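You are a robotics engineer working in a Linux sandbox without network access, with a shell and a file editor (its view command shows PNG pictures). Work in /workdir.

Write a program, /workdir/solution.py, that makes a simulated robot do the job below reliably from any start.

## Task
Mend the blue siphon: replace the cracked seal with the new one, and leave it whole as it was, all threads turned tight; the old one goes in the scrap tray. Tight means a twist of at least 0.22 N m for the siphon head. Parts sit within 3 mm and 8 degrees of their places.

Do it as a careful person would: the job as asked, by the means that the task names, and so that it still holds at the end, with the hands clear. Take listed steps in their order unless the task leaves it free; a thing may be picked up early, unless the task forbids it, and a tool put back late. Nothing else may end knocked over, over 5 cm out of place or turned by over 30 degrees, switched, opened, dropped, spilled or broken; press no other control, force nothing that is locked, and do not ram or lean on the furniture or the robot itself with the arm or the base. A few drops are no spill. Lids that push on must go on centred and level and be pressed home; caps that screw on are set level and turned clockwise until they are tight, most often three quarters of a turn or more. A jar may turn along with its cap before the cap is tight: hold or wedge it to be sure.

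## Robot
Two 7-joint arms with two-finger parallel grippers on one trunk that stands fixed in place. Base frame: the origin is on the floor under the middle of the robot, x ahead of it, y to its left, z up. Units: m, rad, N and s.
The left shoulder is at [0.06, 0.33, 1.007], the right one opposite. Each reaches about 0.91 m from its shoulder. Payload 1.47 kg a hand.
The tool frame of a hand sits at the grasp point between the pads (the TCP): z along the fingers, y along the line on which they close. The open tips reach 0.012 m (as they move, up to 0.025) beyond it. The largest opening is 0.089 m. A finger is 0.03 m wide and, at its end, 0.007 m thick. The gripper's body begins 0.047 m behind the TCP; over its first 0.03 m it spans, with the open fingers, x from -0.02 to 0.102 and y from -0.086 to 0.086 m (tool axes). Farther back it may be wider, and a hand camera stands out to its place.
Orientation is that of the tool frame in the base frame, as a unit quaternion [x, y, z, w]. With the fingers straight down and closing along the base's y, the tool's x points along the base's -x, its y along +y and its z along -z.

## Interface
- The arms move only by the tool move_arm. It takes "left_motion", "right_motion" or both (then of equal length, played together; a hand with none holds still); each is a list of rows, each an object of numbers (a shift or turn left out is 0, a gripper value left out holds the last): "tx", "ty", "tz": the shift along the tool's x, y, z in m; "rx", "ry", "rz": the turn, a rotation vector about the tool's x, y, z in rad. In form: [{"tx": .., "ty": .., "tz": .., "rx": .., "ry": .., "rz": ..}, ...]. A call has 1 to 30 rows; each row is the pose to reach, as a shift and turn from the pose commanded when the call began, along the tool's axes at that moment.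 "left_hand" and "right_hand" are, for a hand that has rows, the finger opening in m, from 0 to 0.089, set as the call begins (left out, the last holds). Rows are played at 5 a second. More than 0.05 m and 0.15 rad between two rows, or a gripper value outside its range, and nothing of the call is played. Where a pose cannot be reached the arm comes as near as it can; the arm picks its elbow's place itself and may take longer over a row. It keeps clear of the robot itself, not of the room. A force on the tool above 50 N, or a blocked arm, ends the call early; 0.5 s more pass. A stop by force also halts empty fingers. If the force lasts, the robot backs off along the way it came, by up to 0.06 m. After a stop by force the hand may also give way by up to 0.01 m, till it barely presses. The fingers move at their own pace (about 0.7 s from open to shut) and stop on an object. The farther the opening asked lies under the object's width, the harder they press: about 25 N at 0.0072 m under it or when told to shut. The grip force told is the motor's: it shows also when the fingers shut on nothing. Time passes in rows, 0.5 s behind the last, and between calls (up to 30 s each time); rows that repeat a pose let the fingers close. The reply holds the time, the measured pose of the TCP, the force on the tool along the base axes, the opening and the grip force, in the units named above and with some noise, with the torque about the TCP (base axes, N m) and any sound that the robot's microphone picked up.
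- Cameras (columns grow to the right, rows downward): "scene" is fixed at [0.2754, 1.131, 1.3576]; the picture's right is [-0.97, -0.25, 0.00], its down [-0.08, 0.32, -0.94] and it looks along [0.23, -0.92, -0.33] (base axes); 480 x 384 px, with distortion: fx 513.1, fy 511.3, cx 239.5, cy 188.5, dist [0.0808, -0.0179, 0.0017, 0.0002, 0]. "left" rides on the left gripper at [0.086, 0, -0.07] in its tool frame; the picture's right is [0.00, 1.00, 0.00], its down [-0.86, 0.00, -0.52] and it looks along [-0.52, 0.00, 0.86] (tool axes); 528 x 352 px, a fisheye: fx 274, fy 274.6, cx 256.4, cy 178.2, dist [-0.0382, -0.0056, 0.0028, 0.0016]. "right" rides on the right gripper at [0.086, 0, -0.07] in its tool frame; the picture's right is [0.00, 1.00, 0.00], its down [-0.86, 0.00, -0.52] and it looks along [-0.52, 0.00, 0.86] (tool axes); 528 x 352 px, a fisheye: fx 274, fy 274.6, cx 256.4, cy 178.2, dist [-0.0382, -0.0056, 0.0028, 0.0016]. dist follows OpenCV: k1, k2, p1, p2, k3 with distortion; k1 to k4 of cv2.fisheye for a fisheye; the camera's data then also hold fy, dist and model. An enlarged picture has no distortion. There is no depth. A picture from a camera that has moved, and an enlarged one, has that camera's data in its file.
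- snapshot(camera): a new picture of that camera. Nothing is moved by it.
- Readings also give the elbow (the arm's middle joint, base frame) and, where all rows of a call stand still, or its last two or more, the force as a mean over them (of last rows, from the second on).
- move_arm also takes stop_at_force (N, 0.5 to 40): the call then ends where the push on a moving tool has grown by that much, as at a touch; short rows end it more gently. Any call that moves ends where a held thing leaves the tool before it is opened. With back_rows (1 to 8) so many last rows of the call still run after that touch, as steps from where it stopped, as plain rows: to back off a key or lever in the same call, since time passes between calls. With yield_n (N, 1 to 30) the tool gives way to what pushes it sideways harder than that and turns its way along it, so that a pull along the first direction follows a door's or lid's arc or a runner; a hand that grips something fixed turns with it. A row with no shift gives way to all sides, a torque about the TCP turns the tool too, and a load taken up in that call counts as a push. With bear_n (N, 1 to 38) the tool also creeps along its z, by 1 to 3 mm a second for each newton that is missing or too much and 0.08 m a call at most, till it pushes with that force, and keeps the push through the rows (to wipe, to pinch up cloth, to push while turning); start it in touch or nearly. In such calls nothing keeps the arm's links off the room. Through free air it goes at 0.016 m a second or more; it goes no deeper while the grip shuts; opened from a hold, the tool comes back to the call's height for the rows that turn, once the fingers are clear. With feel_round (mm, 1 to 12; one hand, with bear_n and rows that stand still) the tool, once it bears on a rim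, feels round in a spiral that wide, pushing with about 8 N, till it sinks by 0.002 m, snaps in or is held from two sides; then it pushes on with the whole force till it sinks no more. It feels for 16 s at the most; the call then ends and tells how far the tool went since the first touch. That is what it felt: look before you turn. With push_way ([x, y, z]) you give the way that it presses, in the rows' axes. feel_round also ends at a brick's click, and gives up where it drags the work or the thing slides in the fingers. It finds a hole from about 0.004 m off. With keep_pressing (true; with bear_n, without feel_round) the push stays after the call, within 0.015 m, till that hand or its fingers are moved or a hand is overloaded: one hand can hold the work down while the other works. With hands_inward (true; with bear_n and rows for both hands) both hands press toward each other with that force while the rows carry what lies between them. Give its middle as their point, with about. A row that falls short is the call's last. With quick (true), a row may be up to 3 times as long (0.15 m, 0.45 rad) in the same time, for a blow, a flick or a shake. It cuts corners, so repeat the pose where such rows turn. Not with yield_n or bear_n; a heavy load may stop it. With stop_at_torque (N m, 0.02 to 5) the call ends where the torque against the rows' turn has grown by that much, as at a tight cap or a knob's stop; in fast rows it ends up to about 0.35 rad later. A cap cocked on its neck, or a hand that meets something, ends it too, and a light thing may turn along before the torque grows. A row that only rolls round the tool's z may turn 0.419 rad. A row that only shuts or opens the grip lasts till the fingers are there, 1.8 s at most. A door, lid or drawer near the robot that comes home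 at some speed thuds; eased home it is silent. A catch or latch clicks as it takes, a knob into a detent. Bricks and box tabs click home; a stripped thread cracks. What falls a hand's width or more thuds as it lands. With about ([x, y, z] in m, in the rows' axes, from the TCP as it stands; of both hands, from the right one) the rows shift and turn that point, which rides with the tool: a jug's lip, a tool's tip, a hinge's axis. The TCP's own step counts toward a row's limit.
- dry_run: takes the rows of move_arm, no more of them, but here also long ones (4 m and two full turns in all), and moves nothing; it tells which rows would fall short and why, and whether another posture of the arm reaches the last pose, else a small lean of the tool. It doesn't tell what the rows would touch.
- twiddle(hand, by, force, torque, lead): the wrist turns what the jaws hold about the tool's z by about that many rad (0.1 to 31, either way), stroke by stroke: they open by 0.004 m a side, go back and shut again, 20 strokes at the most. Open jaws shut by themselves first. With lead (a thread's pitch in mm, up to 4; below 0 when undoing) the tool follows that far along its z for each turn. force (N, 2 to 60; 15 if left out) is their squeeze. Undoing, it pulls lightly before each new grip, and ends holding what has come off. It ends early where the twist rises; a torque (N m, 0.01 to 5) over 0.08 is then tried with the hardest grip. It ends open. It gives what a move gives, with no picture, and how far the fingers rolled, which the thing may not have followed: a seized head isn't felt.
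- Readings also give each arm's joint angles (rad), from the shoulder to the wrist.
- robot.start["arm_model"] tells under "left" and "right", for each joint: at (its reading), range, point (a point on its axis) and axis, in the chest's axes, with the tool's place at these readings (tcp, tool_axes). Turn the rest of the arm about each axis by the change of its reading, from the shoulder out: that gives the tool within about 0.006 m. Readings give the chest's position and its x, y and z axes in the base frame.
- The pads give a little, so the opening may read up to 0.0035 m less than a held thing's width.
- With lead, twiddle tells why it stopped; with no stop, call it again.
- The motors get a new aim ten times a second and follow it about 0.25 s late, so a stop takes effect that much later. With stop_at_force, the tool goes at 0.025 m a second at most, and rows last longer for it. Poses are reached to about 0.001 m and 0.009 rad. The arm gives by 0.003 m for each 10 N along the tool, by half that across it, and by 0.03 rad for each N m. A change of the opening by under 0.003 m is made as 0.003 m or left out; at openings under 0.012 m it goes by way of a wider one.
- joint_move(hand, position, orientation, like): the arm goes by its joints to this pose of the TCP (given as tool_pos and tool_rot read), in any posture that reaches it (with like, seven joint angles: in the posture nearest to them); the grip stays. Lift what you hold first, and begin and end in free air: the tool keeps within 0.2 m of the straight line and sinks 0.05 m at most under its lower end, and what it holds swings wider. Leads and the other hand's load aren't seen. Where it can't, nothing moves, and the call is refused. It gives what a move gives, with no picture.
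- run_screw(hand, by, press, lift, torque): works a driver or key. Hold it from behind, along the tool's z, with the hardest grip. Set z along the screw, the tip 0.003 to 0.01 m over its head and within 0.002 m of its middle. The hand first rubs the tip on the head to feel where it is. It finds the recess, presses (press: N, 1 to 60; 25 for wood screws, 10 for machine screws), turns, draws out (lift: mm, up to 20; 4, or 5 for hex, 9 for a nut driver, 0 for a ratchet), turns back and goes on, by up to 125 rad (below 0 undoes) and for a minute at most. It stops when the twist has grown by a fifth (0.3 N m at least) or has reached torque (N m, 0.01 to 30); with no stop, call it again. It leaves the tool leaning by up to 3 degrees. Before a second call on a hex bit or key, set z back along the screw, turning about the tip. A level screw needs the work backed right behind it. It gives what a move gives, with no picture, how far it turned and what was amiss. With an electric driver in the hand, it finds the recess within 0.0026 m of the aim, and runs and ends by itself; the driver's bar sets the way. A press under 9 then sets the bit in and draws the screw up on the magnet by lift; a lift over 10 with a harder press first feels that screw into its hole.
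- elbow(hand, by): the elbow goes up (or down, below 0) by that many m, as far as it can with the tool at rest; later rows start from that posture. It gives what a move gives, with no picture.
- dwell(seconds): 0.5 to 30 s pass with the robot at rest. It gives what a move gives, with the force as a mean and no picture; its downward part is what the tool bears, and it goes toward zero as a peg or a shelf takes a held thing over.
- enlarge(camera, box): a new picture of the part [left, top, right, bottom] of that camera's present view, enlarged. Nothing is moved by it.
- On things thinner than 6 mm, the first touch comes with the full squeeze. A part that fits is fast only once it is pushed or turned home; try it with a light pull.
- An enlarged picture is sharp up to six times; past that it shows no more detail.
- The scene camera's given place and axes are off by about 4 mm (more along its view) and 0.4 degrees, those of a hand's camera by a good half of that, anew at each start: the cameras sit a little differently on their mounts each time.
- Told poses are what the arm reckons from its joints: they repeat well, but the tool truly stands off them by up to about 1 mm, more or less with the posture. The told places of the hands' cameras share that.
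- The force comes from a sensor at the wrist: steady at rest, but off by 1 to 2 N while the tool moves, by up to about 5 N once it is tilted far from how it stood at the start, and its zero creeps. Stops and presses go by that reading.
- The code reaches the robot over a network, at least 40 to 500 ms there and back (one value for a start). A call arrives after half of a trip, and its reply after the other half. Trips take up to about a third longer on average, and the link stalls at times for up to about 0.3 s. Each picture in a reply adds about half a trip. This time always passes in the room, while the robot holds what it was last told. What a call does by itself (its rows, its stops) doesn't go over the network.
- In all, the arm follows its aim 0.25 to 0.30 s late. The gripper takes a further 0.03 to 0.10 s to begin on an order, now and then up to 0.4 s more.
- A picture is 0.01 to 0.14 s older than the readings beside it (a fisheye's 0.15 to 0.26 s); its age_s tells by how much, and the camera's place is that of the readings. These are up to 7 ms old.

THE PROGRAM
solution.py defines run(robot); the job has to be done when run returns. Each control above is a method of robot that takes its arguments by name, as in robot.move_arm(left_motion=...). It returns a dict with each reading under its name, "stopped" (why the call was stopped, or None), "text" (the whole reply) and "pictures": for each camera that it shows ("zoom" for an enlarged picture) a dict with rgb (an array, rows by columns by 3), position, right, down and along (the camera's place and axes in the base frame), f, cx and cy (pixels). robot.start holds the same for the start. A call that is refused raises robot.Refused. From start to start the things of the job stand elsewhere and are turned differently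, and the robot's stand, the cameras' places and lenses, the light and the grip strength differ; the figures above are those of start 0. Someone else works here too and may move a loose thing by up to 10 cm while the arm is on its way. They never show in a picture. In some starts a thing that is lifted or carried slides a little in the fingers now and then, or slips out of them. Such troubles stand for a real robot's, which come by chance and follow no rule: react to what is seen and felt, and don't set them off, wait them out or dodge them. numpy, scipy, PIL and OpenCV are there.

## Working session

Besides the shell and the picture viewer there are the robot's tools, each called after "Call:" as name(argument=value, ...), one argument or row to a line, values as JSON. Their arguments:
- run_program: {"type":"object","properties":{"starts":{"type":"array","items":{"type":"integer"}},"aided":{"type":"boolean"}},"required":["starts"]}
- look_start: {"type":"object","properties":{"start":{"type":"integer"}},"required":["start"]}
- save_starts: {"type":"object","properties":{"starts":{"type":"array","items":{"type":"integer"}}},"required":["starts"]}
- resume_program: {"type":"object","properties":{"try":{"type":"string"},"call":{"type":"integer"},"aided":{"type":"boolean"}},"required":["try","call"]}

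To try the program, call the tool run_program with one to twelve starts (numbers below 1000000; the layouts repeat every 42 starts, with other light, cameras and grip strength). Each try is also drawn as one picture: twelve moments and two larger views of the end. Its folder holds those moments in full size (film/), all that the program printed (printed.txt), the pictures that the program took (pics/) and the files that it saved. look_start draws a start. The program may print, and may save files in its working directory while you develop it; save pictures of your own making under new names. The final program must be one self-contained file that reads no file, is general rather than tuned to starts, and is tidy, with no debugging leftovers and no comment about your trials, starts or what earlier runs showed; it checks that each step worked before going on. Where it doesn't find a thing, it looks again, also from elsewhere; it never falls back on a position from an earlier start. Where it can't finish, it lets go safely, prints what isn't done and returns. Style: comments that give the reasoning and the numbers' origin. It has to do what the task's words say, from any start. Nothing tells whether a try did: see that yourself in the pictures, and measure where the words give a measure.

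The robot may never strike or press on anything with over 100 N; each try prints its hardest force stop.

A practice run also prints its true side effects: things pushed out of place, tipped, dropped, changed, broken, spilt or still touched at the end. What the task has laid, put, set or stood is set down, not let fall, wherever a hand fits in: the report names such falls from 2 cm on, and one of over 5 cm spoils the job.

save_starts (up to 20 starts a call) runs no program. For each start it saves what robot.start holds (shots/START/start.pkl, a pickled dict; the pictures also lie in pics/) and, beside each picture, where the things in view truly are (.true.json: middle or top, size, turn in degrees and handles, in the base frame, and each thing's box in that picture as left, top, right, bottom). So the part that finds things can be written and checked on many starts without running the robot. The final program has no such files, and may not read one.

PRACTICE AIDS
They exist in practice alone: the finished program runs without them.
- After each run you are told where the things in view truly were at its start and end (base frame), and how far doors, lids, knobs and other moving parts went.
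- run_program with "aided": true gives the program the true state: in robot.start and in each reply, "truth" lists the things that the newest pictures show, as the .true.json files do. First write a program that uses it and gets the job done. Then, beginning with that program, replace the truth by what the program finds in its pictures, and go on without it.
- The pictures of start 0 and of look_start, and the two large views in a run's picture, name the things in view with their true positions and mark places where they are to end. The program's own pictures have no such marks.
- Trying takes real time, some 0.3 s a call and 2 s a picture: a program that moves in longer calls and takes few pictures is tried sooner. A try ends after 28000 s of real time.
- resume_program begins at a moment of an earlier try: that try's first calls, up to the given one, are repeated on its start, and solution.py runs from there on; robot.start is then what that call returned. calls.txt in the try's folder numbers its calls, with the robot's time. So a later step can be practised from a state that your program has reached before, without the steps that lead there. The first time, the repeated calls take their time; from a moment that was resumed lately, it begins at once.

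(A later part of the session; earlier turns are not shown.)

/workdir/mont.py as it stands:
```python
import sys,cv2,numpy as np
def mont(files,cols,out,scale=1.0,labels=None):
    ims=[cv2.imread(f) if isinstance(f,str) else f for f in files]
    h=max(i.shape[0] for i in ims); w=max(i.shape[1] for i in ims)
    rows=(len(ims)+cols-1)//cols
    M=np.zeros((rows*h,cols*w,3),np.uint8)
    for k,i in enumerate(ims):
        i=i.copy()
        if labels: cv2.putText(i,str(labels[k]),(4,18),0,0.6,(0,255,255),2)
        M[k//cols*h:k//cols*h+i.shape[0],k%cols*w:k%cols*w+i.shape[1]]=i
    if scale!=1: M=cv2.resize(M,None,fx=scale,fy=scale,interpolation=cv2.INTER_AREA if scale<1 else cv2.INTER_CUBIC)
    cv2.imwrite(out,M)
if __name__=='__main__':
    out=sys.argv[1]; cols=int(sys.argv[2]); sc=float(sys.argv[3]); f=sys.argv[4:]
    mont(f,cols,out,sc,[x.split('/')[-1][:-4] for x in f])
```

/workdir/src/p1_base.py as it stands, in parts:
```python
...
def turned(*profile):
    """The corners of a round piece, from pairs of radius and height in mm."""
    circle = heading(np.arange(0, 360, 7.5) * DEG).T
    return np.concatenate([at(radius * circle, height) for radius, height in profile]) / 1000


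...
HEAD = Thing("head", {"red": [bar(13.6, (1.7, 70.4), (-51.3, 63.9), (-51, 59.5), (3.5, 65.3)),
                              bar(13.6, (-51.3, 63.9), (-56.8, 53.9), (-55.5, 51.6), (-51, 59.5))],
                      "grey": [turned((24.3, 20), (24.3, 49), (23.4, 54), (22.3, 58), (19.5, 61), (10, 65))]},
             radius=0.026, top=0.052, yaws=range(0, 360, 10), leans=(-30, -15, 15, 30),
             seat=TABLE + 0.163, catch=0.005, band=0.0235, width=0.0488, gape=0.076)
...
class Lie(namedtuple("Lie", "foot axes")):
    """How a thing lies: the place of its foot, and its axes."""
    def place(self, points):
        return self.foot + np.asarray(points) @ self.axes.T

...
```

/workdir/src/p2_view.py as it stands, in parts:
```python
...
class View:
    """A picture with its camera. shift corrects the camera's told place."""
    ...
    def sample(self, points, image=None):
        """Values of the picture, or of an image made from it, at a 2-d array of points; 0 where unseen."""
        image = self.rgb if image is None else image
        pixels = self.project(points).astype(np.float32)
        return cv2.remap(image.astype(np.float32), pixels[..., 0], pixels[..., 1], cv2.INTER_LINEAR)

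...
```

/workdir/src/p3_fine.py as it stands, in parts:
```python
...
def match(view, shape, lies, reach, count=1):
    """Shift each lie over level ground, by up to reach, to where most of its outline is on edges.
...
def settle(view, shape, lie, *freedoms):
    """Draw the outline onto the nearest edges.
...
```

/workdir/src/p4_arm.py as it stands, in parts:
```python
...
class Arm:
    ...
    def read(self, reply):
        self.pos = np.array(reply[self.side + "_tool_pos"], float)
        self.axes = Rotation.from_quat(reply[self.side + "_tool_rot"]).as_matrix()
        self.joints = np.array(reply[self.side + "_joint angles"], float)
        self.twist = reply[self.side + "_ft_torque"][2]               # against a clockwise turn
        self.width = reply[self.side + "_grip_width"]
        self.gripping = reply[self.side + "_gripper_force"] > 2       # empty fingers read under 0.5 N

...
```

```bash
cd /workdir; cat src/hooks.py; cat mkresume.py; cat lg.sh; cat build.sh
```

```text
# ======== practice only ========
import json, traceback, time
np.set_printoptions(precision=1, suppress=True, linewidth=220)
TRUE_NAME = {"head": "siphon head", "valve": "brass valve", "cracked seal": "cracked seal", "new seal": "new seal", "flask": "siphon flask", "scrap tray": "scrap tray"}
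MID = {"head": .035, "valve": .0125, "cracked seal": .009, "new seal": .009, "flask": -.074, "scrap tray": .014}
class Spy:
    def __init__(s, r):
        s._r = r; s.start = r.start; s.truth = {}; s.n = 0; s.log = open("moves.txt", "w"); s.ev = open("log.txt", "w"); s.looks = []; s._note(r.start); s.fresh = []; s.Refused = r.Refused
    def _note(s, rep):
        for t in rep.get("truth", []): s.truth[t["name"]] = t
    prev = None
    def watch(s, name):
        names = ("siphon flask", "new seal", "brass valve")
        if not all(n in s.fresh for n in names[1:]) or min(s.truth[n]["centre"][2] for n in names[1:]) < 0.9: s.prev = None; return
        f, a, b = (s.truth[n] for n in names)
        now = np.array([a["yaw"] - f["yaw"], b["yaw"] - f["yaw"], a["tilt"], b["tilt"]])
        s.inner = (a["centre"], a["tilt"], b["centre"], b["tilt"], s.n)
        if s.prev is not None and np.abs((now - s.prev + 180) % 360 - 180).max() > 3.5: s.say("KICK", now - s.prev, s.inner, s.truth.get("siphon head", {}).get("centre"))
        s.prev = now
    inner = None
    def say(s, *a):
        line = " ".join(("%.2f" % x if isinstance(x, float) else str(x)) for x in (s.n,) + a)
        s.ev.write(line + "\n"); s.ev.flush()
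    def __getattr__(s, name):
        f = getattr(s._r, name)
        def g(**kw):
            rep = s.last = f(**kw); s.n += 1; s._note(rep); s.fresh = [t["name"] for t in rep.get("truth", [])]
            s.watch(name)
            if name == "move_arm":
                h = "left" if "left_motion" in kw else "right"
                R = Rotation.from_quat(rep[h + "_tool_rot"]).as_matrix()
                extra = [k for k in rep if "joints allow" not in k and not k.startswith(('left_', 'right_', 'chest', 'time', 'stopped', 'text', 'truth', 'pictures', 'arm_model', 'stops so'))]
                line = f"{s.n} t{rep['time']} {h[0]} n{len(kw[h+'_motion'])} {rep[h+'_tool_pos']} yaw {np.degrees(np.arctan2(-R[0,1],R[1,1])):.1f} tilt {np.degrees(np.arctan2(R[2,0],-R[2,2])):.1f} F{rep[h+'_contact_force']} T{rep[h+'_ft_torque']} w{rep[h+'_grip_width']} {rep[h+'_gripper_force']} q{rep[h+'_joint angles']} el{rep[h+'_elbow']} {(rep['stopped'] or '')[:200]} {[(k, rep[k]) for k in extra]}"
                s.log.write(line + "\n"); s.log.flush()
                if extra or (rep["stopped"] and "stop_at_force" not in kw): s.say("  !", h, (rep["stopped"] or "")[:200], [(k, rep[k]) for k in extra])
            return rep
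        return g
_look = Bench.look
def look(self, arm, thing, guess, pose):
    view, lie = _look(self, arm, thing, guess, pose); r = self.robot
    t = r.truth.get(TRUE_NAME[thing.name]) if TRUE_NAME[thing.name] in r.fresh else None
    r.looks.append(dict(call=r.n, side=arm.side, kind=thing.name, tag="top", guess=guess.foot.tolist(), gaxes=guess.axes.tolist(), truth=t, pos=arm.pos.tolist(), axes=arm.axes.tolist(), cam=list(map(float, view.picture["position"])), b=None if arm.camera_error is None else arm.camera_error.tolist()))
    json.dump(r.looks, open("looks.json", "w"))
    if lie is None: r.say("look", arm.side[0], thing.name, "NONE", t and (t["centre"], t.get("tilt")))
    else:
        c = lie.place(MID[thing.name] * UP)
        r.say("look", arm.side[0], thing.name, "yaw %.0f" % (arm.pose.yaw / DEG), c * 1000, "y %.1f lean %.0f" % (yaw_of(lie.axes) / DEG, np.arccos(min(lie.axes[2, 2], 1)) / DEG), "q", LASTQ[-1:], "dguess", (lie.foot - guess.foot) * 1000, *(("err", (c - t["centre"]) * 1000, t["yaw"], t.get("tilt")) if t else ()))
    return view, lie
Bench.look = look
LASTQ = []
_settle = settle
def settle(*a):
    r = _settle(*a); LASTQ.append(round(float(r[0]), 2)); return r
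def logged(cls, name, show=lambda self, res: res):
    f = getattr(cls, name)
    def g(self, *a, **k):
        res = f(self, *a, **k)
        self.robot.say(name, *[getattr(x, "name", getattr(x, "side", x if isinstance(x, str) else "")) for x in a], "->", show(self, res)); return res
    setattr(cls, name, g)
logged(Bench, "calibrate", lambda s, r: [a.camera_error if a.camera_error is None else a.camera_error * 1000 for a in s.arms])
logged(Bench, "scan", lambda s, r: [x.foot * 1000 for x in r])
logged(Job, "choose_hand", lambda s, r: r and (r[0][0].side, round(r[0][1].yaw / DEG), round(r[0][1].tilt / DEG)))
logged(Job, "take"); logged(Job, "move"); logged(Job, "recover"); logged(Job, "set_head_on"); logged(Job, "screw_head_down")
logged(Job, "lower", lambda s, r: round(float(r) * 1000, 1))
_edge = Thing.is_on_edge
SPY = []
def is_on_edge(self, short):
    SPY[0].say("  tap", round(float(short) * 1000, 1)); return _edge(self, short)
Thing.is_on_edge = is_on_edge
logged(Job, "leave_head", lambda s, r: round(s.undone / DEG))
logged(Job, "seating_yaw", lambda s, r: r and round(r / DEG))
import pickle
THINGS = {t.name: t for t in (HEAD, VALVE, NEW_SEAL, OLD_SEAL, NECK, TRAY)}
def dump(j):
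    st = dict(lies={t.name: tuple(l) for t, l in j.lies.items()}, stack=[t.name for t in j.stack], bare=np.packbits(j.bare), turner=j.turner.side,
              plain={k: getattr(j, k) for k in ("dish", "board", "first_yaw", "undone", "failed_grips")},
              arms=[dict(pose=tuple(a.pose), plain={k: getattr(a, k) for k in ("aim_pos", "aim_axes", "opening", "camera_error")}) for a in j.arms])
    pickle.dump(st, open("state_%d.pkl" % j.robot.n, "wb"))
_step = Job.step
def step(self):
    dump(self); return _step(self)
Job.step = step
_untwist = Arm.untwist
def untwist(self):
    q = self.joints
    try: _untwist(self)
    except Exception as e: self.robot.say("untwist refused", repr(e)); raise
    self.robot.say("untwist", self.side, q, "->", self.joints, (self.pos - self.pose.pos) * 1000)
Arm.untwist = untwist
def restore(robot, st):
    robot.start.setdefault("pictures", {})
    for c in ("left", "right"): robot.start["pictures"].update(robot.snapshot(camera=c)["pictures"])
    robot.start.update({k: v for k, v in robot.dwell(seconds=0.5).items() if k != "pictures"})
    j = Job(Spy(robot)); SPY.append(j.robot)
    j.lies = {THINGS[n]: Lie(*l) for n, l in st["lies"].items()}; j.stack = [THINGS[n] for n in st["stack"]]
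    j.bare = np.unpackbits(st["bare"])[:FIELD.shape[0] * FIELD.shape[1]].reshape(FIELD.shape[:2]) > 0
    j.__dict__.update(st["plain"])
    for a, s in zip(j.arms, st["arms"]): a.pose = Pose(*s["pose"]); a.__dict__.update(s["plain"])
    j.turner, j.holder = j.arms if st["turner"] == "left" else j.arms[::-1]
    return j
_mend = Job.mend
def mend(self):
    try: _mend(self)
    except Exception:
        self.robot.say(traceback.format_exc()); raise
    finally: self.robot.say("calls", self.robot.n)
Job.mend = mend
_run = run
def run(robot):
    r = Spy(robot); SPY.append(r); _run(r)
    T = r.truth
    if "new seal" in T: print("rel", (T["new seal"]["yaw"] - T["siphon flask"]["yaw"]) % 30, r.n)
def topple(j, part, up=-20, down=55):
    arm = j.turner; lie = j.find(arm, part)
    pose = j.stances(arm, part, lie, up * DEG)[0][1]
    assert j.take(arm, part, pose)
    xy, yaw = j.free_spot(arm, part, down * DEG, lambda p: np.mean(arm.yaw_range(p)) + np.array([-60, -45, 45, 60]) * DEG)
    j.lower(arm, j.set_pose(arm, np.array(xy), TABLE, yaw, down * DEG)); j.let_go(arm, TABLE); j.check(arm, part)
    j.robot.say("=== toppled", part.name)
# usage: mkresume.py RUN CALL [steps] [python snippet run before the steps]
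import sys,base64,subprocess
run,call=sys.argv[1:3]; n=int(sys.argv[3]) if len(sys.argv)>3 else 24; pre=sys.argv[4] if len(sys.argv)>4 else 'pass'
subprocess.run('sh build.sh hooks.py',shell=True,check=True)
b=base64.b64encode(open(f'runs/{run}/state_{call}.pkl','rb').read()).decode()
open('solution.py','a').write(f'''
import base64
def run(robot):
    j = restore(robot, pickle.loads(base64.b64decode("{b}")))
    try:
        {pre}
        for _ in range({n}):
            try: j.step()
            except Dropped: j.recover()
            if j.tight: break
    except Exception as e:
        print("FAILED", repr(e)); j.robot.say(traceback.format_exc())
    print(j.undone_steps(), j.robot.n)
''')
#!/bin/sh
# compact log: lg.sh run_dir [from call]
awk -v a=${2:-0} '$1+0>=a && $1 ~ /^[0-9]+$/' runs/$1/log.txt | grep -v "joints allow" | awk '{ if ($2=="tap") {t=t" "$0; gsub(/[0-9]+ +tap/,"|",t)} else { if (t!="") {gsub(/ +/," ",t); print "   taps" t; t=""}; print } }' | sed 's/ \+/ /g; s/dguess/dg/; s/y -0.0 lean 0 //' | cut -c1-${3:-330}
cd /workdir && cat src/p1_base.py src/p2_view.py src/p3_fine.py src/p4_arm.py src/p5_job.py ${1:+src/$1} > solution.py && python3 -c "import ast;ast.parse(open('/workdir/solution.py').read())"
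```

```bash
cd /workdir; P=runs/061_start102/pics; ls $P/*.png | wc -l; ls $P/*.png | tr '\n' ' ' | sed 's#runs/061_start102/pics/##g'; python3 mont.py my/a102.png 5 0.5 $P/{169,173,177,186,198,201,205,208,219,222,226,229,232,236,239,259,266,271,281,324}_zoom.png; grep -n enlarge runs/061_start102/calls.txt | awk '{print $1}' | cut -d: -f2 | tr '\n' ' '
```

```text
59
000_left.png 000_right.png 000_scene.png 009_zoom.png 013_zoom.png 017_zoom.png 021_zoom.png 027_zoom.png 035_zoom.png 052_zoom.png 068_zoom.png 083_zoom.png 098_zoom.png 113_zoom.png 144_zoom.png 149_zoom.png 152_zoom.png 169_zoom.png 173_zoom.png 177_zoom.png 186_zoom.png 198_zoom.png 201_zoom.png 205_zoom.png 208_zoom.png 219_zoom.png 222_zoom.png 226_zoom.png 229_zoom.png 232_zoom.png 236_zoom.png 239_zoom.png 259_zoom.png 266_zoom.png 271_zoom.png 281_zoom.png 324_zoom.png 328_zoom.png 332_zoom.png 341_zoom.png 372_zoom.png 376_zoom.png 379_zoom.png 389_zoom.png 394_zoom.png 400_zoom.png 474_zoom.png 479_zoom.png 485_zoom.png 499_zoom.png 511_zoom.png 524_zoom.png 536_zoom.png 564_zoom.png 568_zoom.png 571_zoom.png 580_zoom.png 585_zoom.png 591_zoom.png 6 9 12 15 20 26 38 50 62 74 86 113 117 120 135 139 142 151 161 164 168 171 181 184 187 190 193 196 199 218 224 229 238 279 283 286 295 324 328 331 340 345 351 420 425 431 444 456 468 480 507 510 513 522 527 533 
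```

View /workdir/my/a102.png

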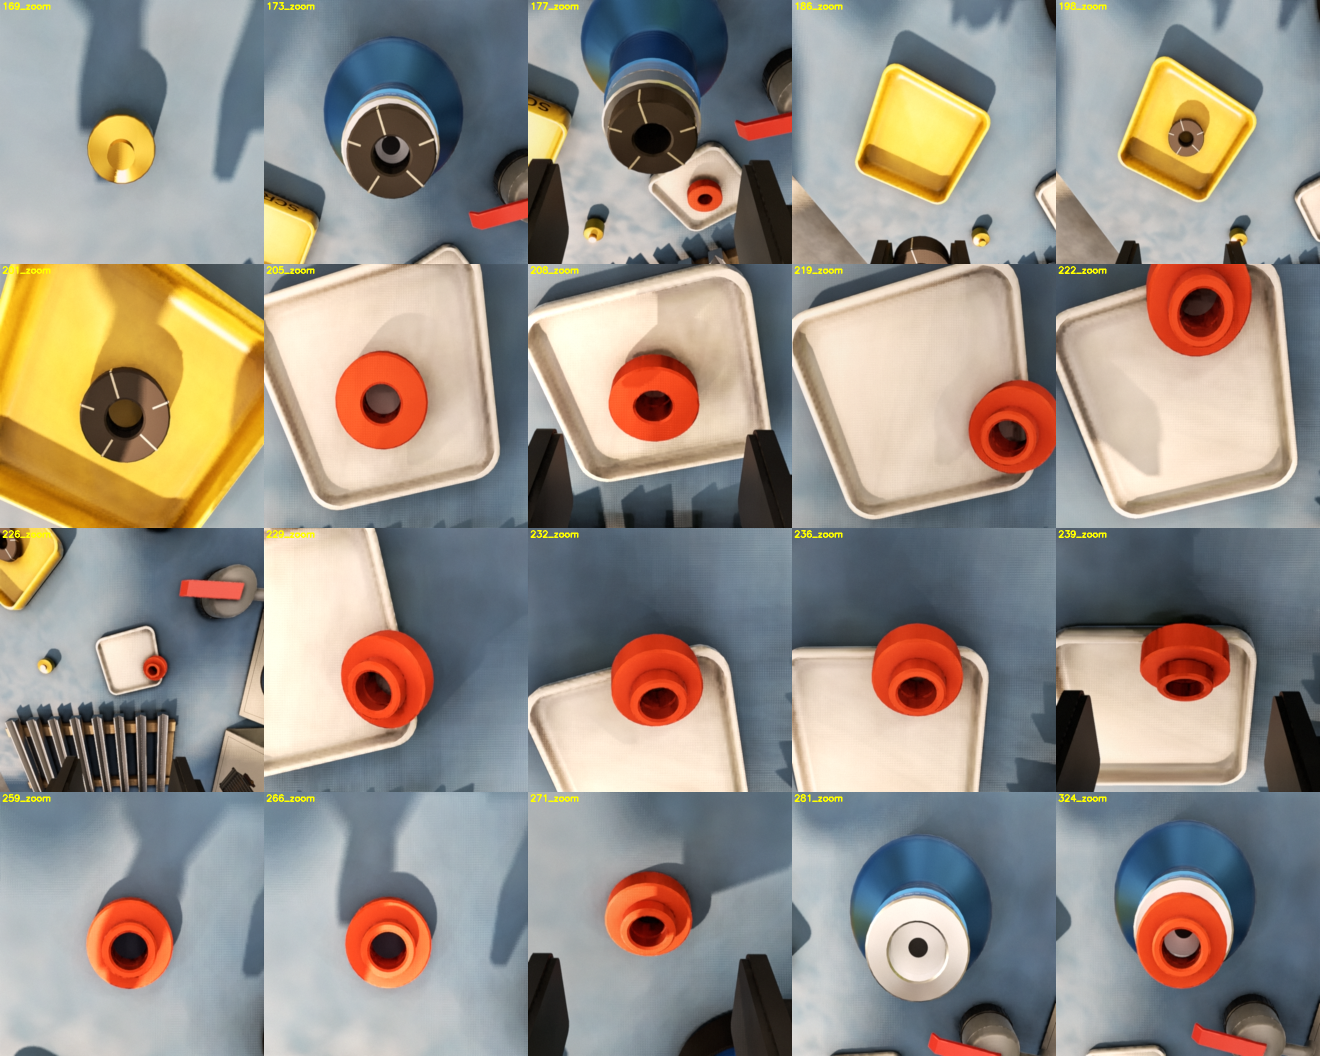

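```bash
cd /workdir; P=runs/061_start111/pics; ls $P/*.png | tr '\n' ' ' | sed 's#runs/061_start111/pics/##g'; cat runs/061_start111/printed.txt; python3 mont.py my/a111.png 6 0.42 $(ls $P/*zoom.png | tail -30)
```

```text
000_left.png 000_right.png 000_scene.png 012_zoom.png 017_zoom.png 022_zoom.png 026_zoom.png 032_zoom.png 040_zoom.png 056_zoom.png 072_zoom.png 087_zoom.png 101_zoom.png 116_zoom.png 147_zoom.png 152_zoom.png 155_zoom.png 172_zoom.png 177_zoom.png 181_zoom.png 192_zoom.png 203_zoom.png 206_zoom.png 210_zoom.png 213_zoom.png 223_zoom.png 234_zoom.png 239_zoom.png 245_zoom.png 256_zoom.png 262_zoom.png 265_zoom.png 268_zoom.png 272_zoom.png 282_zoom.png 285_zoom.png 289_zoom.png 294_zoom.png 299_zoom.png 315_zoom.png 318_zoom.png 324_zoom.png 327_zoom.png 338_zoom.png 341_zoom.png 344_zoom.png 347_zoom.png 365_zoom.png 371_zoom.png 376_zoom.png 385_zoom.png 395_zoom.png 401_zoom.png 404_zoom.png 416_zoom.png 419_zoom.png 422_zoom.png 426_zoom.png 430_zoom.png 433_zoom.png 436_zoom.png 439_zoom.png 442_zoom.png 445_zoom.png Stopped: the head is nowhere to be seen.
Not done: the head back on, tight.
```

View /workdir/my/a111.png

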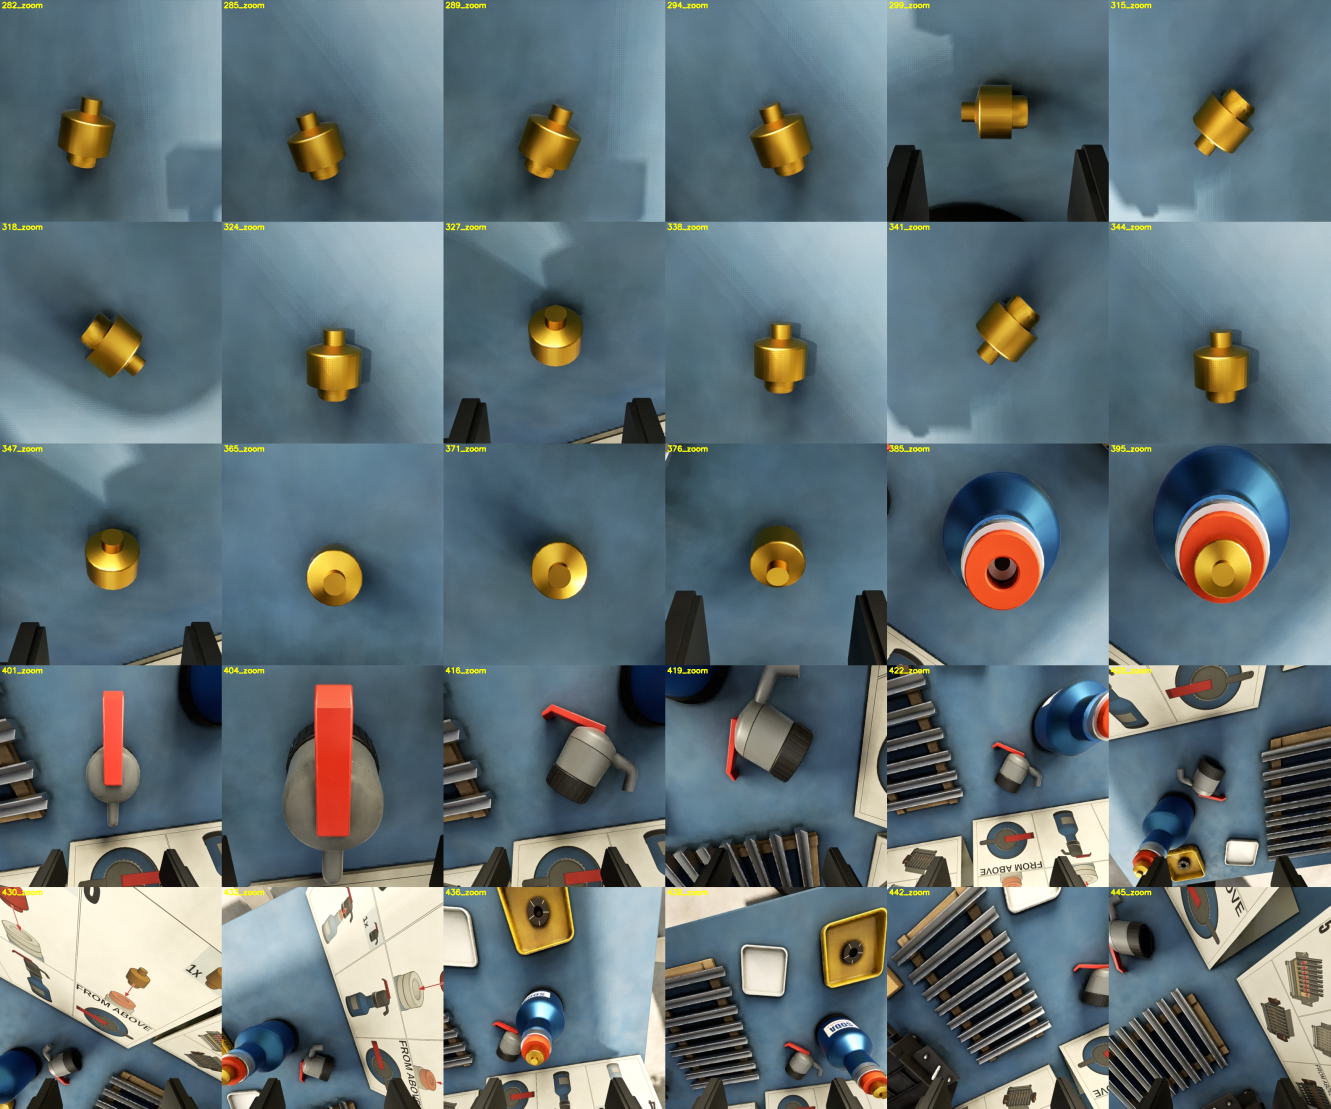

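```bash
cd /workdir; for d in runs/0[3-6]*; do if [ -f $d/log.txt ]; then grep -H "look . head NONE" $d/log.txt | head -2 | cut -c1-200; fi; done; echo; for d in runs/0[3-6]*; do if [ -f $d/log.txt ]; then n=$(grep -c "recover" $d/log.txt); [ $n -gt 0 ] && { echo "== $d"; grep -B3 "recover" $d/log.txt | grep -E "look|left the tool" | cut -c1-230 | tail -2; }; fi; done 2>&1 | tail -120
```

```text
runs/034_start42/log.txt:241 look l head NONE ([0.604, 0.086, 0.775], 173)
runs/034_start52/log.txt:234 look l head NONE ([0.553, 0.023, 0.772], 142)
runs/059_start83/log.txt:112 look l head NONE ([0.503, 0.121, 0.025], 93)
runs/059_start83/log.txt:115 look l head NONE ([0.503, 0.121, 0.025], 93)
runs/060_start92/log.txt:230 look l head NONE ([0.525, -0.101, 0.775], 0)
runs/060_start92/log.txt:233 look l head NONE ([0.525, -0.101, 0.775], 0)

== runs/034_start42
== runs/034_start48
209 look r valve NONE None
215 look r valve yaw -105 [ 779.5 -206.7  752.9] y -0.0 lean 0 q [0.98] dguess [-1.4  0.7  0.4] err [-0.5  1.3  0.9] -82.00 0
== runs/034_start49
133 look r valve yaw -83 [ 687.6 -136.6  750.3] y 36.0 lean 89 q [0.48] dguess [ 5.4  4.  10.1] err [-1.4 -0.6  0.3] -53.00 91
136 look r valve yaw -83 [ 687.7 -136.8  750.3] y 35.5 lean 92 q [0.43] dguess [-0.  -0.1  0.6] err [-1.3 -0.8  0.3] -53.00 91
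== runs/034_start52
== runs/057_start62
265 look l valve yaw 0 [514.7  60.5 750.2] y -89.8 lean 90 q [0.45] dguess [-1.1  1.  10.2] err [-1.3  0.5  0.2] -180.00 91
268 look l valve yaw 90 [514.9  58.3 750.6] y -89.1 lean 95 q [0.42] dguess [ 0.1 -2.2  1.5] err [-1.1 -1.7  0.6] -180.00 91
== runs/058_start66
213   ! left stopped in row 8 (left hand): the held thing left the tool; the commanded pose is now the measured one [('heard', 'thud')]
219 look l valve yaw 243 [453.6 207.4 752.3] y -0.0 lean 0 q [0.96] dguess [ 0.8 -0.5 -0.2] err [0.6 0.4 0.3] -40.00 0
== runs/058_start67
127   ! left stopped in row 5 (left hand): the held thing left the tool; the commanded pose is now the measured one []
132 look l valve yaw 290 [595.8  14.8 935.5] y -0.0 lean 0 q [0.75] dguess [-0.2 -1.3  0. ] err [-0.2  0.8  0.5] -91.00 0
== runs/058_start74
117   ! right stopped in row 4 (right hand): the held thing left the tool; the commanded pose is now the measured one []
122 look r head yaw -163 [478.2  -9.5 946.5] y 17.8 lean 0 q [0.71] dguess [ 0.1 -0.3 -0.5] err [-1.8 -0.5 -0.5] 17.00 0
== runs/059_start83
== runs/059_start88
213 look l valve yaw 191 [398.1  39.8 750.3] y -177.8 lean 91 q [0.0] dguess [-9.2  0.2 10.6] err [-0.9 -0.2  0.3] -88.00 91
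216 look l valve yaw 281 [398.9  39.3 750.5] y -177.3 lean 94 q [0.47] dguess [ 0.8 -0.4  0.8] err [-0.1 -0.7  0.5] -88.00 91
== runs/060_start91
220 look r valve yaw -70 [686.7 -59.3 750.6] y -104.4 lean 86 q [0.42] dguess [ 4.6 10.4  9.8] err [-0.3  0.7  0.6] -23.00 91
223 look r valve yaw -160 [685.8 -58.8 750.4] y -102.6 lean 89 q [0.41] dguess [ 3.4 11.1 10.1] err [-1.2  1.2  0.4] -23.00 91
== runs/060_start93
127   ! left stopped in row 4 (left hand): the held thing left the tool; the commanded pose is now the measured one []
132 look l valve yaw 236 [398.1  11.9 937.9] y -0.0 lean 0 q [0.86] dguess [0.6 1.8 2.4] err [ 0.1 -1.1  2.9] -117.00 0
== runs/060_start99
235 look r valve yaw -10 [ 601.3 -261.9  750.4] y -71.8 lean 92 q [0.38] dguess [  4.6 -11.1  10.7] err [-0.7  0.1  0.4] -164.00 91
240 look r valve yaw -130 [ 600.1 -262.2  750.3] y -72.3 lean 91 q [0.42] dguess [-1.1 -0.3 -0.1] err [-1.9 -0.2  0.3] -164.00 91
```

```bash
cd /workdir; sh lg.sh 034_start42 200 200 | head -20; echo; sh lg.sh 034_start52 200 200 | head -20; echo; sh lg.sh 059_start83 90 200 | head -20; ls runs/034_start42/pics | tail -8; ls runs/034_start52/pics | tail -8; ls runs | awk -F_ '{print $1}' | uniq -c | tail -40 | tr '\n' ' '
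```

```text
200 look l valve yaw 285 [545.2 195.9 753.1] q [0.97] dg [-0.1 0.1 0.6] err [ 0.2 -1.1 1.1] -124.00 0
210 take left valve -> True
214 look l new seal yaw 270 [614. 13.9 919.2] q [0.89] dg [ 0. -0.3 -0.8] err [ 1. -1.1 -0.8] -95.00 0
218 lower left -> 0.40
 taps | [ 0.2 -0.5] 0.40
223 look l valve yaw 270 [615. 13.8 935.1] q [1.0] dg [ 0.7 0.2 -0.4] err [ 1. -1.2 -0.9] -128.00 0
223 move valve flask -> None
228 look l head yaw 302 [496.4 99.8 774.9] y -57.7 lean 0 q [0.78] dg [-0.2 0. -0.1] err [ 0.4 -0.2 -0.1] -57.00 0
236 ! left stopped in row 4 (left hand): the held thing left the tool; the commanded pose is now the measured one []
241 look l head NONE ([0.604, 0.086, 0.775], 173)
244 scan left head -> []
248 scan left head -> []
252 scan left head -> []
255 scan left head -> []
258 scan left head -> []
261 scan left head -> []
264 scan left head -> []
267 scan left head -> []
267 Traceback (most recent call last):
267 calls 267

203 take left valve -> True
207 look l new seal yaw 265 [442.7 152.4 919.6] q [0.84] dg [ 0.2 -0.1 -0.4] err [-1.3 -0.6 -0.4] -73.00 0
211 lower left -> 0.10
 taps | [ 0.3 -0.2] 0.09
216 look l valve yaw 265 [442. 152.3 934.7] q [1.0] dg [-0.9 -0.1 -0.8] err [-1. -0.7 -1.3] -44.00 0
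216 move valve flask -> None
220 look l head yaw 297 [394.4 11.2 775. ] y -62.8 lean 0 q [0.8] dg [-0.1 -0.2 0. ] err [-1.6 0.2 0. ] -63.00 0
228 take left head -> True
229 ! left stopped in row 8 (left hand): the held thing left the tool; the commanded pose is now the measured one [('heard', 'thud')]
234 look l head NONE ([0.553, 0.023, 0.772], 142)
237 scan left head -> []
241 scan left head -> []
245 scan left head -> []
248 scan left head -> []
251 scan left head -> []
256 scan left head -> []
260 scan left head -> []
263 scan left head -> []
263 Traceback (most recent call last):
263 calls 263

107 ! left stopped in row 6 (left hand): the held thing left the tool; the commanded pose is now the measured one [('heard', 'thud')]
108 ! left [('heard', 'thud, thud')]
112 look l head NONE ([0.503, 0.121, 0.025], 93)
115 look l head NONE ([0.503, 0.121, 0.025], 93)
118 scan left head -> []
122 scan left head -> []
126 untwist left [ 3.1 -0.8 -2.1 0.7 -0.7 1.9 2.9] -> [ 0.5 0.7 -0.5 0.7 0.3 1.9 2.6] [ 0.5 -0.7 -0.2]
129 scan left head -> []
132 scan left head -> []
135 scan left head -> []
138 scan left head -> []
143 scan left head -> []
148 scan left head -> []
148 Traceback (most recent call last):
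148 calls 148
      1 018       3 019       1 020       2 021       1 022       1 023       1 024       3 025       1 026       4 027       1 028       1 029      12 034       1 035       1 036       1 037       1 038       1 039       1 040       1 041       1 042      12 043       1 044       1 045       1 046       1 047       1 048       1 049       1 050       1 051       1 052       1 053       1 054       1 055      12 056      12 057      12 058      12 059      12 060      12 061 ls: cannot access 'runs/034_start42/pics': No such file or directory
ls: cannot access 'runs/034_start52/pics': No such file or directory
```

```bash
cd /workdir; cat runs/061_start111/pics/416_zoom.json; cat data.py | head -40; cat dev.py | head -40; python3 mont.py my/b111.png 2 1.2 runs/061_start111/pics/{416,419}_zoom.png
```

```text
{"position": [0.6397, -0.2451, 0.927], "right": [0.2006, 0.9796, -0.0027], "down": [0.8405, -0.1707, 0.5143], "along": [0.5034, -0.1054, -0.8576], "f": 344.4, "cx": 264.0, "cy": 376.4, "age_s": 0.226}import json, glob, os, numpy as np, cv2
from geo import load
def looks(pattern='runs/01[45]_*'):
    out=[]
    for d in sorted(glob.glob(pattern)):
        if not os.path.exists(d+'/looks.json'): continue
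        L=json.load(open(d+'/looks.json'))
        zs=sorted(glob.glob(d+'/pics/*_zoom.png'), key=lambda p:int(os.path.basename(p).split('_')[0]))
        L=[l for l in L if l['cam'] is not None]
        for l,z in zip(L,zs):
            c=json.load(open(z[:-4]+'.json'))
            assert np.allclose(c['position'],l['cam'],atol=2e-4),(z,c['position'],l['cam'])
            l['png']=z; l['run']=d.split('start')[1]; out.append(l)
    return out
def sheet(ims,cols,out,labels=None):
    h=max(i.shape[0] for i in ims); w=max(i.shape[1] for i in ims)
    rows=(len(ims)+cols-1)//cols
    S=np.zeros((rows*h,cols*w,3),np.uint8)
    for k,i in enumerate(ims):
        i=np.ascontiguousarray(np.clip(i,0,255).astype(np.uint8))
        if i.ndim==2: i=cv2.cvtColor(i,cv2.COLOR_GRAY2RGB)
        if labels: cv2.putText(i,labels[k],(2,12),0,0.42,(0,255,0),1)
        S[k//cols*h:k//cols*h+i.shape[0],k%cols*w:k%cols*w+i.shape[1]]=i
    cv2.imwrite(out,S[:,:,::-1])
import numpy as np
from scipy.spatial.transform import Rotation as Rot
np.set_printoptions(precision=4,suppress=True,linewidth=200)
def down(yaw):
    c,s=np.cos(yaw),np.sin(yaw)
    return np.array([[-c,-s,0],[-s,c,0],[0,0,-1.]])
def level(az,pitch=0.0):
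    z=np.array([np.cos(az)*np.cos(pitch),np.sin(az)*np.cos(pitch),-np.sin(pitch)]); y=np.array([-np.sin(az),np.cos(az),0])
    return np.array([np.cross(y,z),y,z]).T
class B:
    q=False
    def __init__(s,robot):
        s.r=robot; s.last=robot.start; s.truth={}; s.note(robot.start); s.cmd={h:s.pose(h) for h in ('left','right')}
    def note(s,r):
        if 'left_tool_pos' in r: s.last=r
        for t in r.get('truth',[]): s.truth[t['name']]=t
        return r
    def pose(s,h):
        return np.array(s.last[h+'_tool_pos']),Rot.from_quat(s.last[h+'_tool_rot']).as_matrix()
    def show(s,h,tag=''):
        r=s.last;p,R=s.pose(h)
        print(tag,h[0],r['time'],p,'yaw %.1f'%np.degrees(np.arctan2(-R[0,1],R[1,1])),'err',((p-s.cmd[h][0])*1000).round(1),(Rot.from_matrix(R@s.cmd[h][1].T).as_rotvec()*1000).round(0),'F',r[h+'_contact_force'],'T',r[h+'_ft_torque'],'w',r[h+'_grip_width'],r[h+'_gripper_force'],*(['q',r[h+'_joint angles']] if s.q else []),(r['stopped'] or '')[:90],[k for k in r if "joints allow" not in k and not k.startswith(('left_','right_','chest','time','stopped','text','truth','pictures','arm_model'))])
    def rows(s,h,rows,w=None,tag='',**kw):
        a={h+'_motion':[dict(zip(('tx','ty','tz','rx','ry','rz'),map(float,x))) for x in rows]}
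        if w is not None: a[h+'_hand']=float(w)
        r=s.note(s.r.move_arm(**a,**kw))
        p0,R0=s.cmd[h]; x=np.array(rows[-1],float); p,R=s.pose(h)
        if r['stopped'] or any('reach' in k for k in r) or 'bear_n' in kw or 'yield_n' in kw:
            d=R0@x[:3]; rv=x[3:]
            if r['stopped'] and 'bear_n' not in kw and np.linalg.norm(d)>0.004:
                f=(p-p0)@d/(d@d); s.cmd[h]=(p0+d*f,R0@Rot.from_rotvec(rv*f).as_matrix())
            else: s.cmd[h]=(p,R)
        else: s.cmd[h]=(p0+R0@x[:3],R0@Rot.from_rotvec(x[3:]).as_matrix())
        s.show(h,tag); return r
    def go(s,h,pos=None,R=None,w=None,step=0.04,rstep=0.14,tag='go',**kw):
        p0,R0=s.cmd[h]
        if pos is None: pos=p0
        if R is None: R=R0
        d=R0.T@(np.array(pos)-p0); rv=Rot.from_matrix(R0.T@R).as_rotvec()
        n=max(1,int(np.ceil(max(np.linalg.norm(d)/step,np.linalg.norm(rv)/rstep))))
```

View /workdir/my/b111.png

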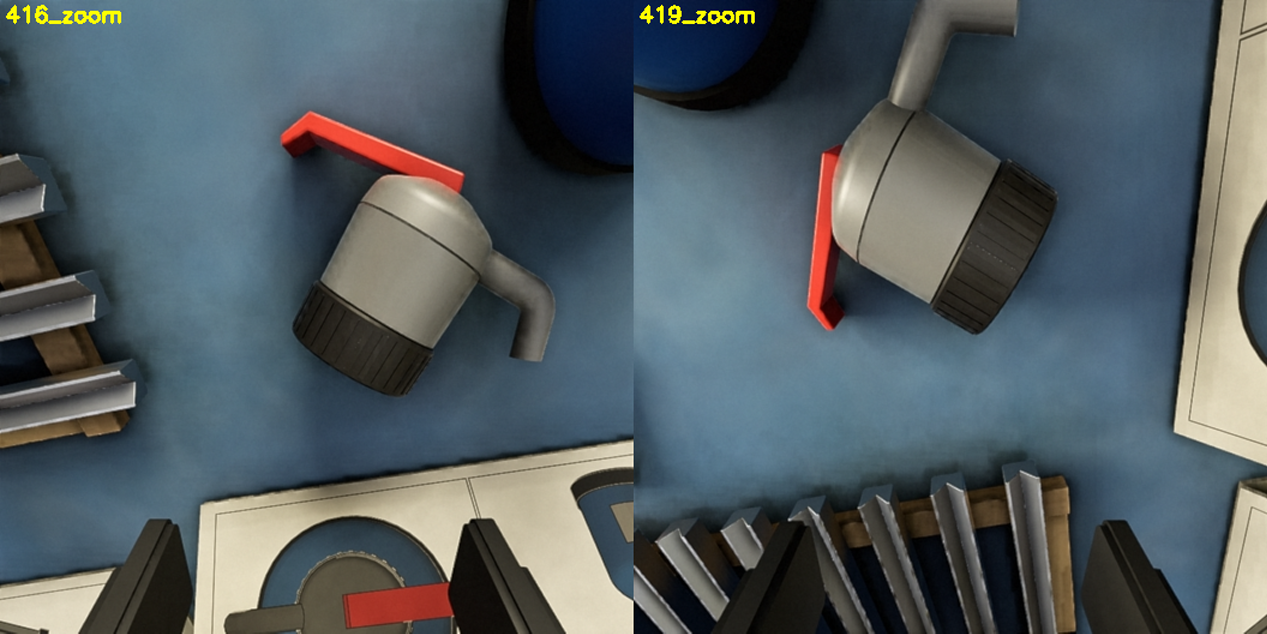

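```bash
cd /workdir; cat > h1.py <<'E'
import json,sys,time
exec(open('src/p1_base.py').read()); exec(open('src/p2_view.py').read()); exec(open('src/p3_fine.py').read())
np.set_printoptions(precision=1,suppress=True,linewidth=200)
def load(p):
    c=json.load(open(p[:-4]+'.json')); c['rgb']=cv2.imread(p)[:,:,::-1].copy(); return View(c)
if __name__=='__main__':
    shape={"red":HEAD.shape["red"],"grey":HEAD.shape["grey"]+[turned((26,0),(26,20))]}
    out=[]
    for n in (416,419):
        v=load(f'runs/061_start111/pics/{n}_zoom.png')
        lies=[]
        for spin in (70,-70,110,-110):
            for yaw in range(0,360,10):
                ax=Rotation.from_euler('zyz',[spin,92,yaw],degrees=True).as_matrix()
                lies.append(Lie(np.array([.67,-.22,.766])-ax[:,2]*.03,ax))
        t=time.time(); r=match(v,shape,lies,0.04); print(time.time()-t,[round(s,2) for s,l in r[:6]])
        s,l=settle(v,shape,r[0][1],np.eye(6)); print(s,l.foot*1000,Rotation.from_matrix(l.axes).as_euler('zyz',degrees=True))
        # head's x-z plane
        X,Z=np.meshgrid(np.arange(-70,70,.125),np.arange(80,-10,-.125))
        im=v.sample(l.place(np.stack([X,0*X,Z],-1)/1000)).astype(np.uint8).copy()
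        for x in range(-70,70,10): cv2.line(im,((x+70)*8,0),((x+70)*8,720),(0,255,0),1); cv2.putText(im,str(x),((x+70)*8,12),0,.4,(255,255,0))
        for z in range(-10,80,10): cv2.line(im,(0,(80-z)*8),(1120,(80-z)*8),(0,255,0),1); cv2.putText(im,str(z),(0,(80-z)*8),0,.4,(255,255,0))
        out.append(im)
    cv2.imwrite('my/h1.png',np.vstack(out)[:,:,::-1])
E
python3 h1.py
```

```text
1.1125688552856445 [0.82, 0.63, 0.62, 0.61, 0.59, 0.54]
0.4779510022271715 [ 694.7 -243.3  767.5] [-106.3   94.   140.8]
1.0249333381652832 [0.78, 0.58, 0.58, 0.57, 0.55, 0.49]
0.5405405405405406 [ 694.2 -245.6  767.8] [-104.5   95.6  139.7]
```

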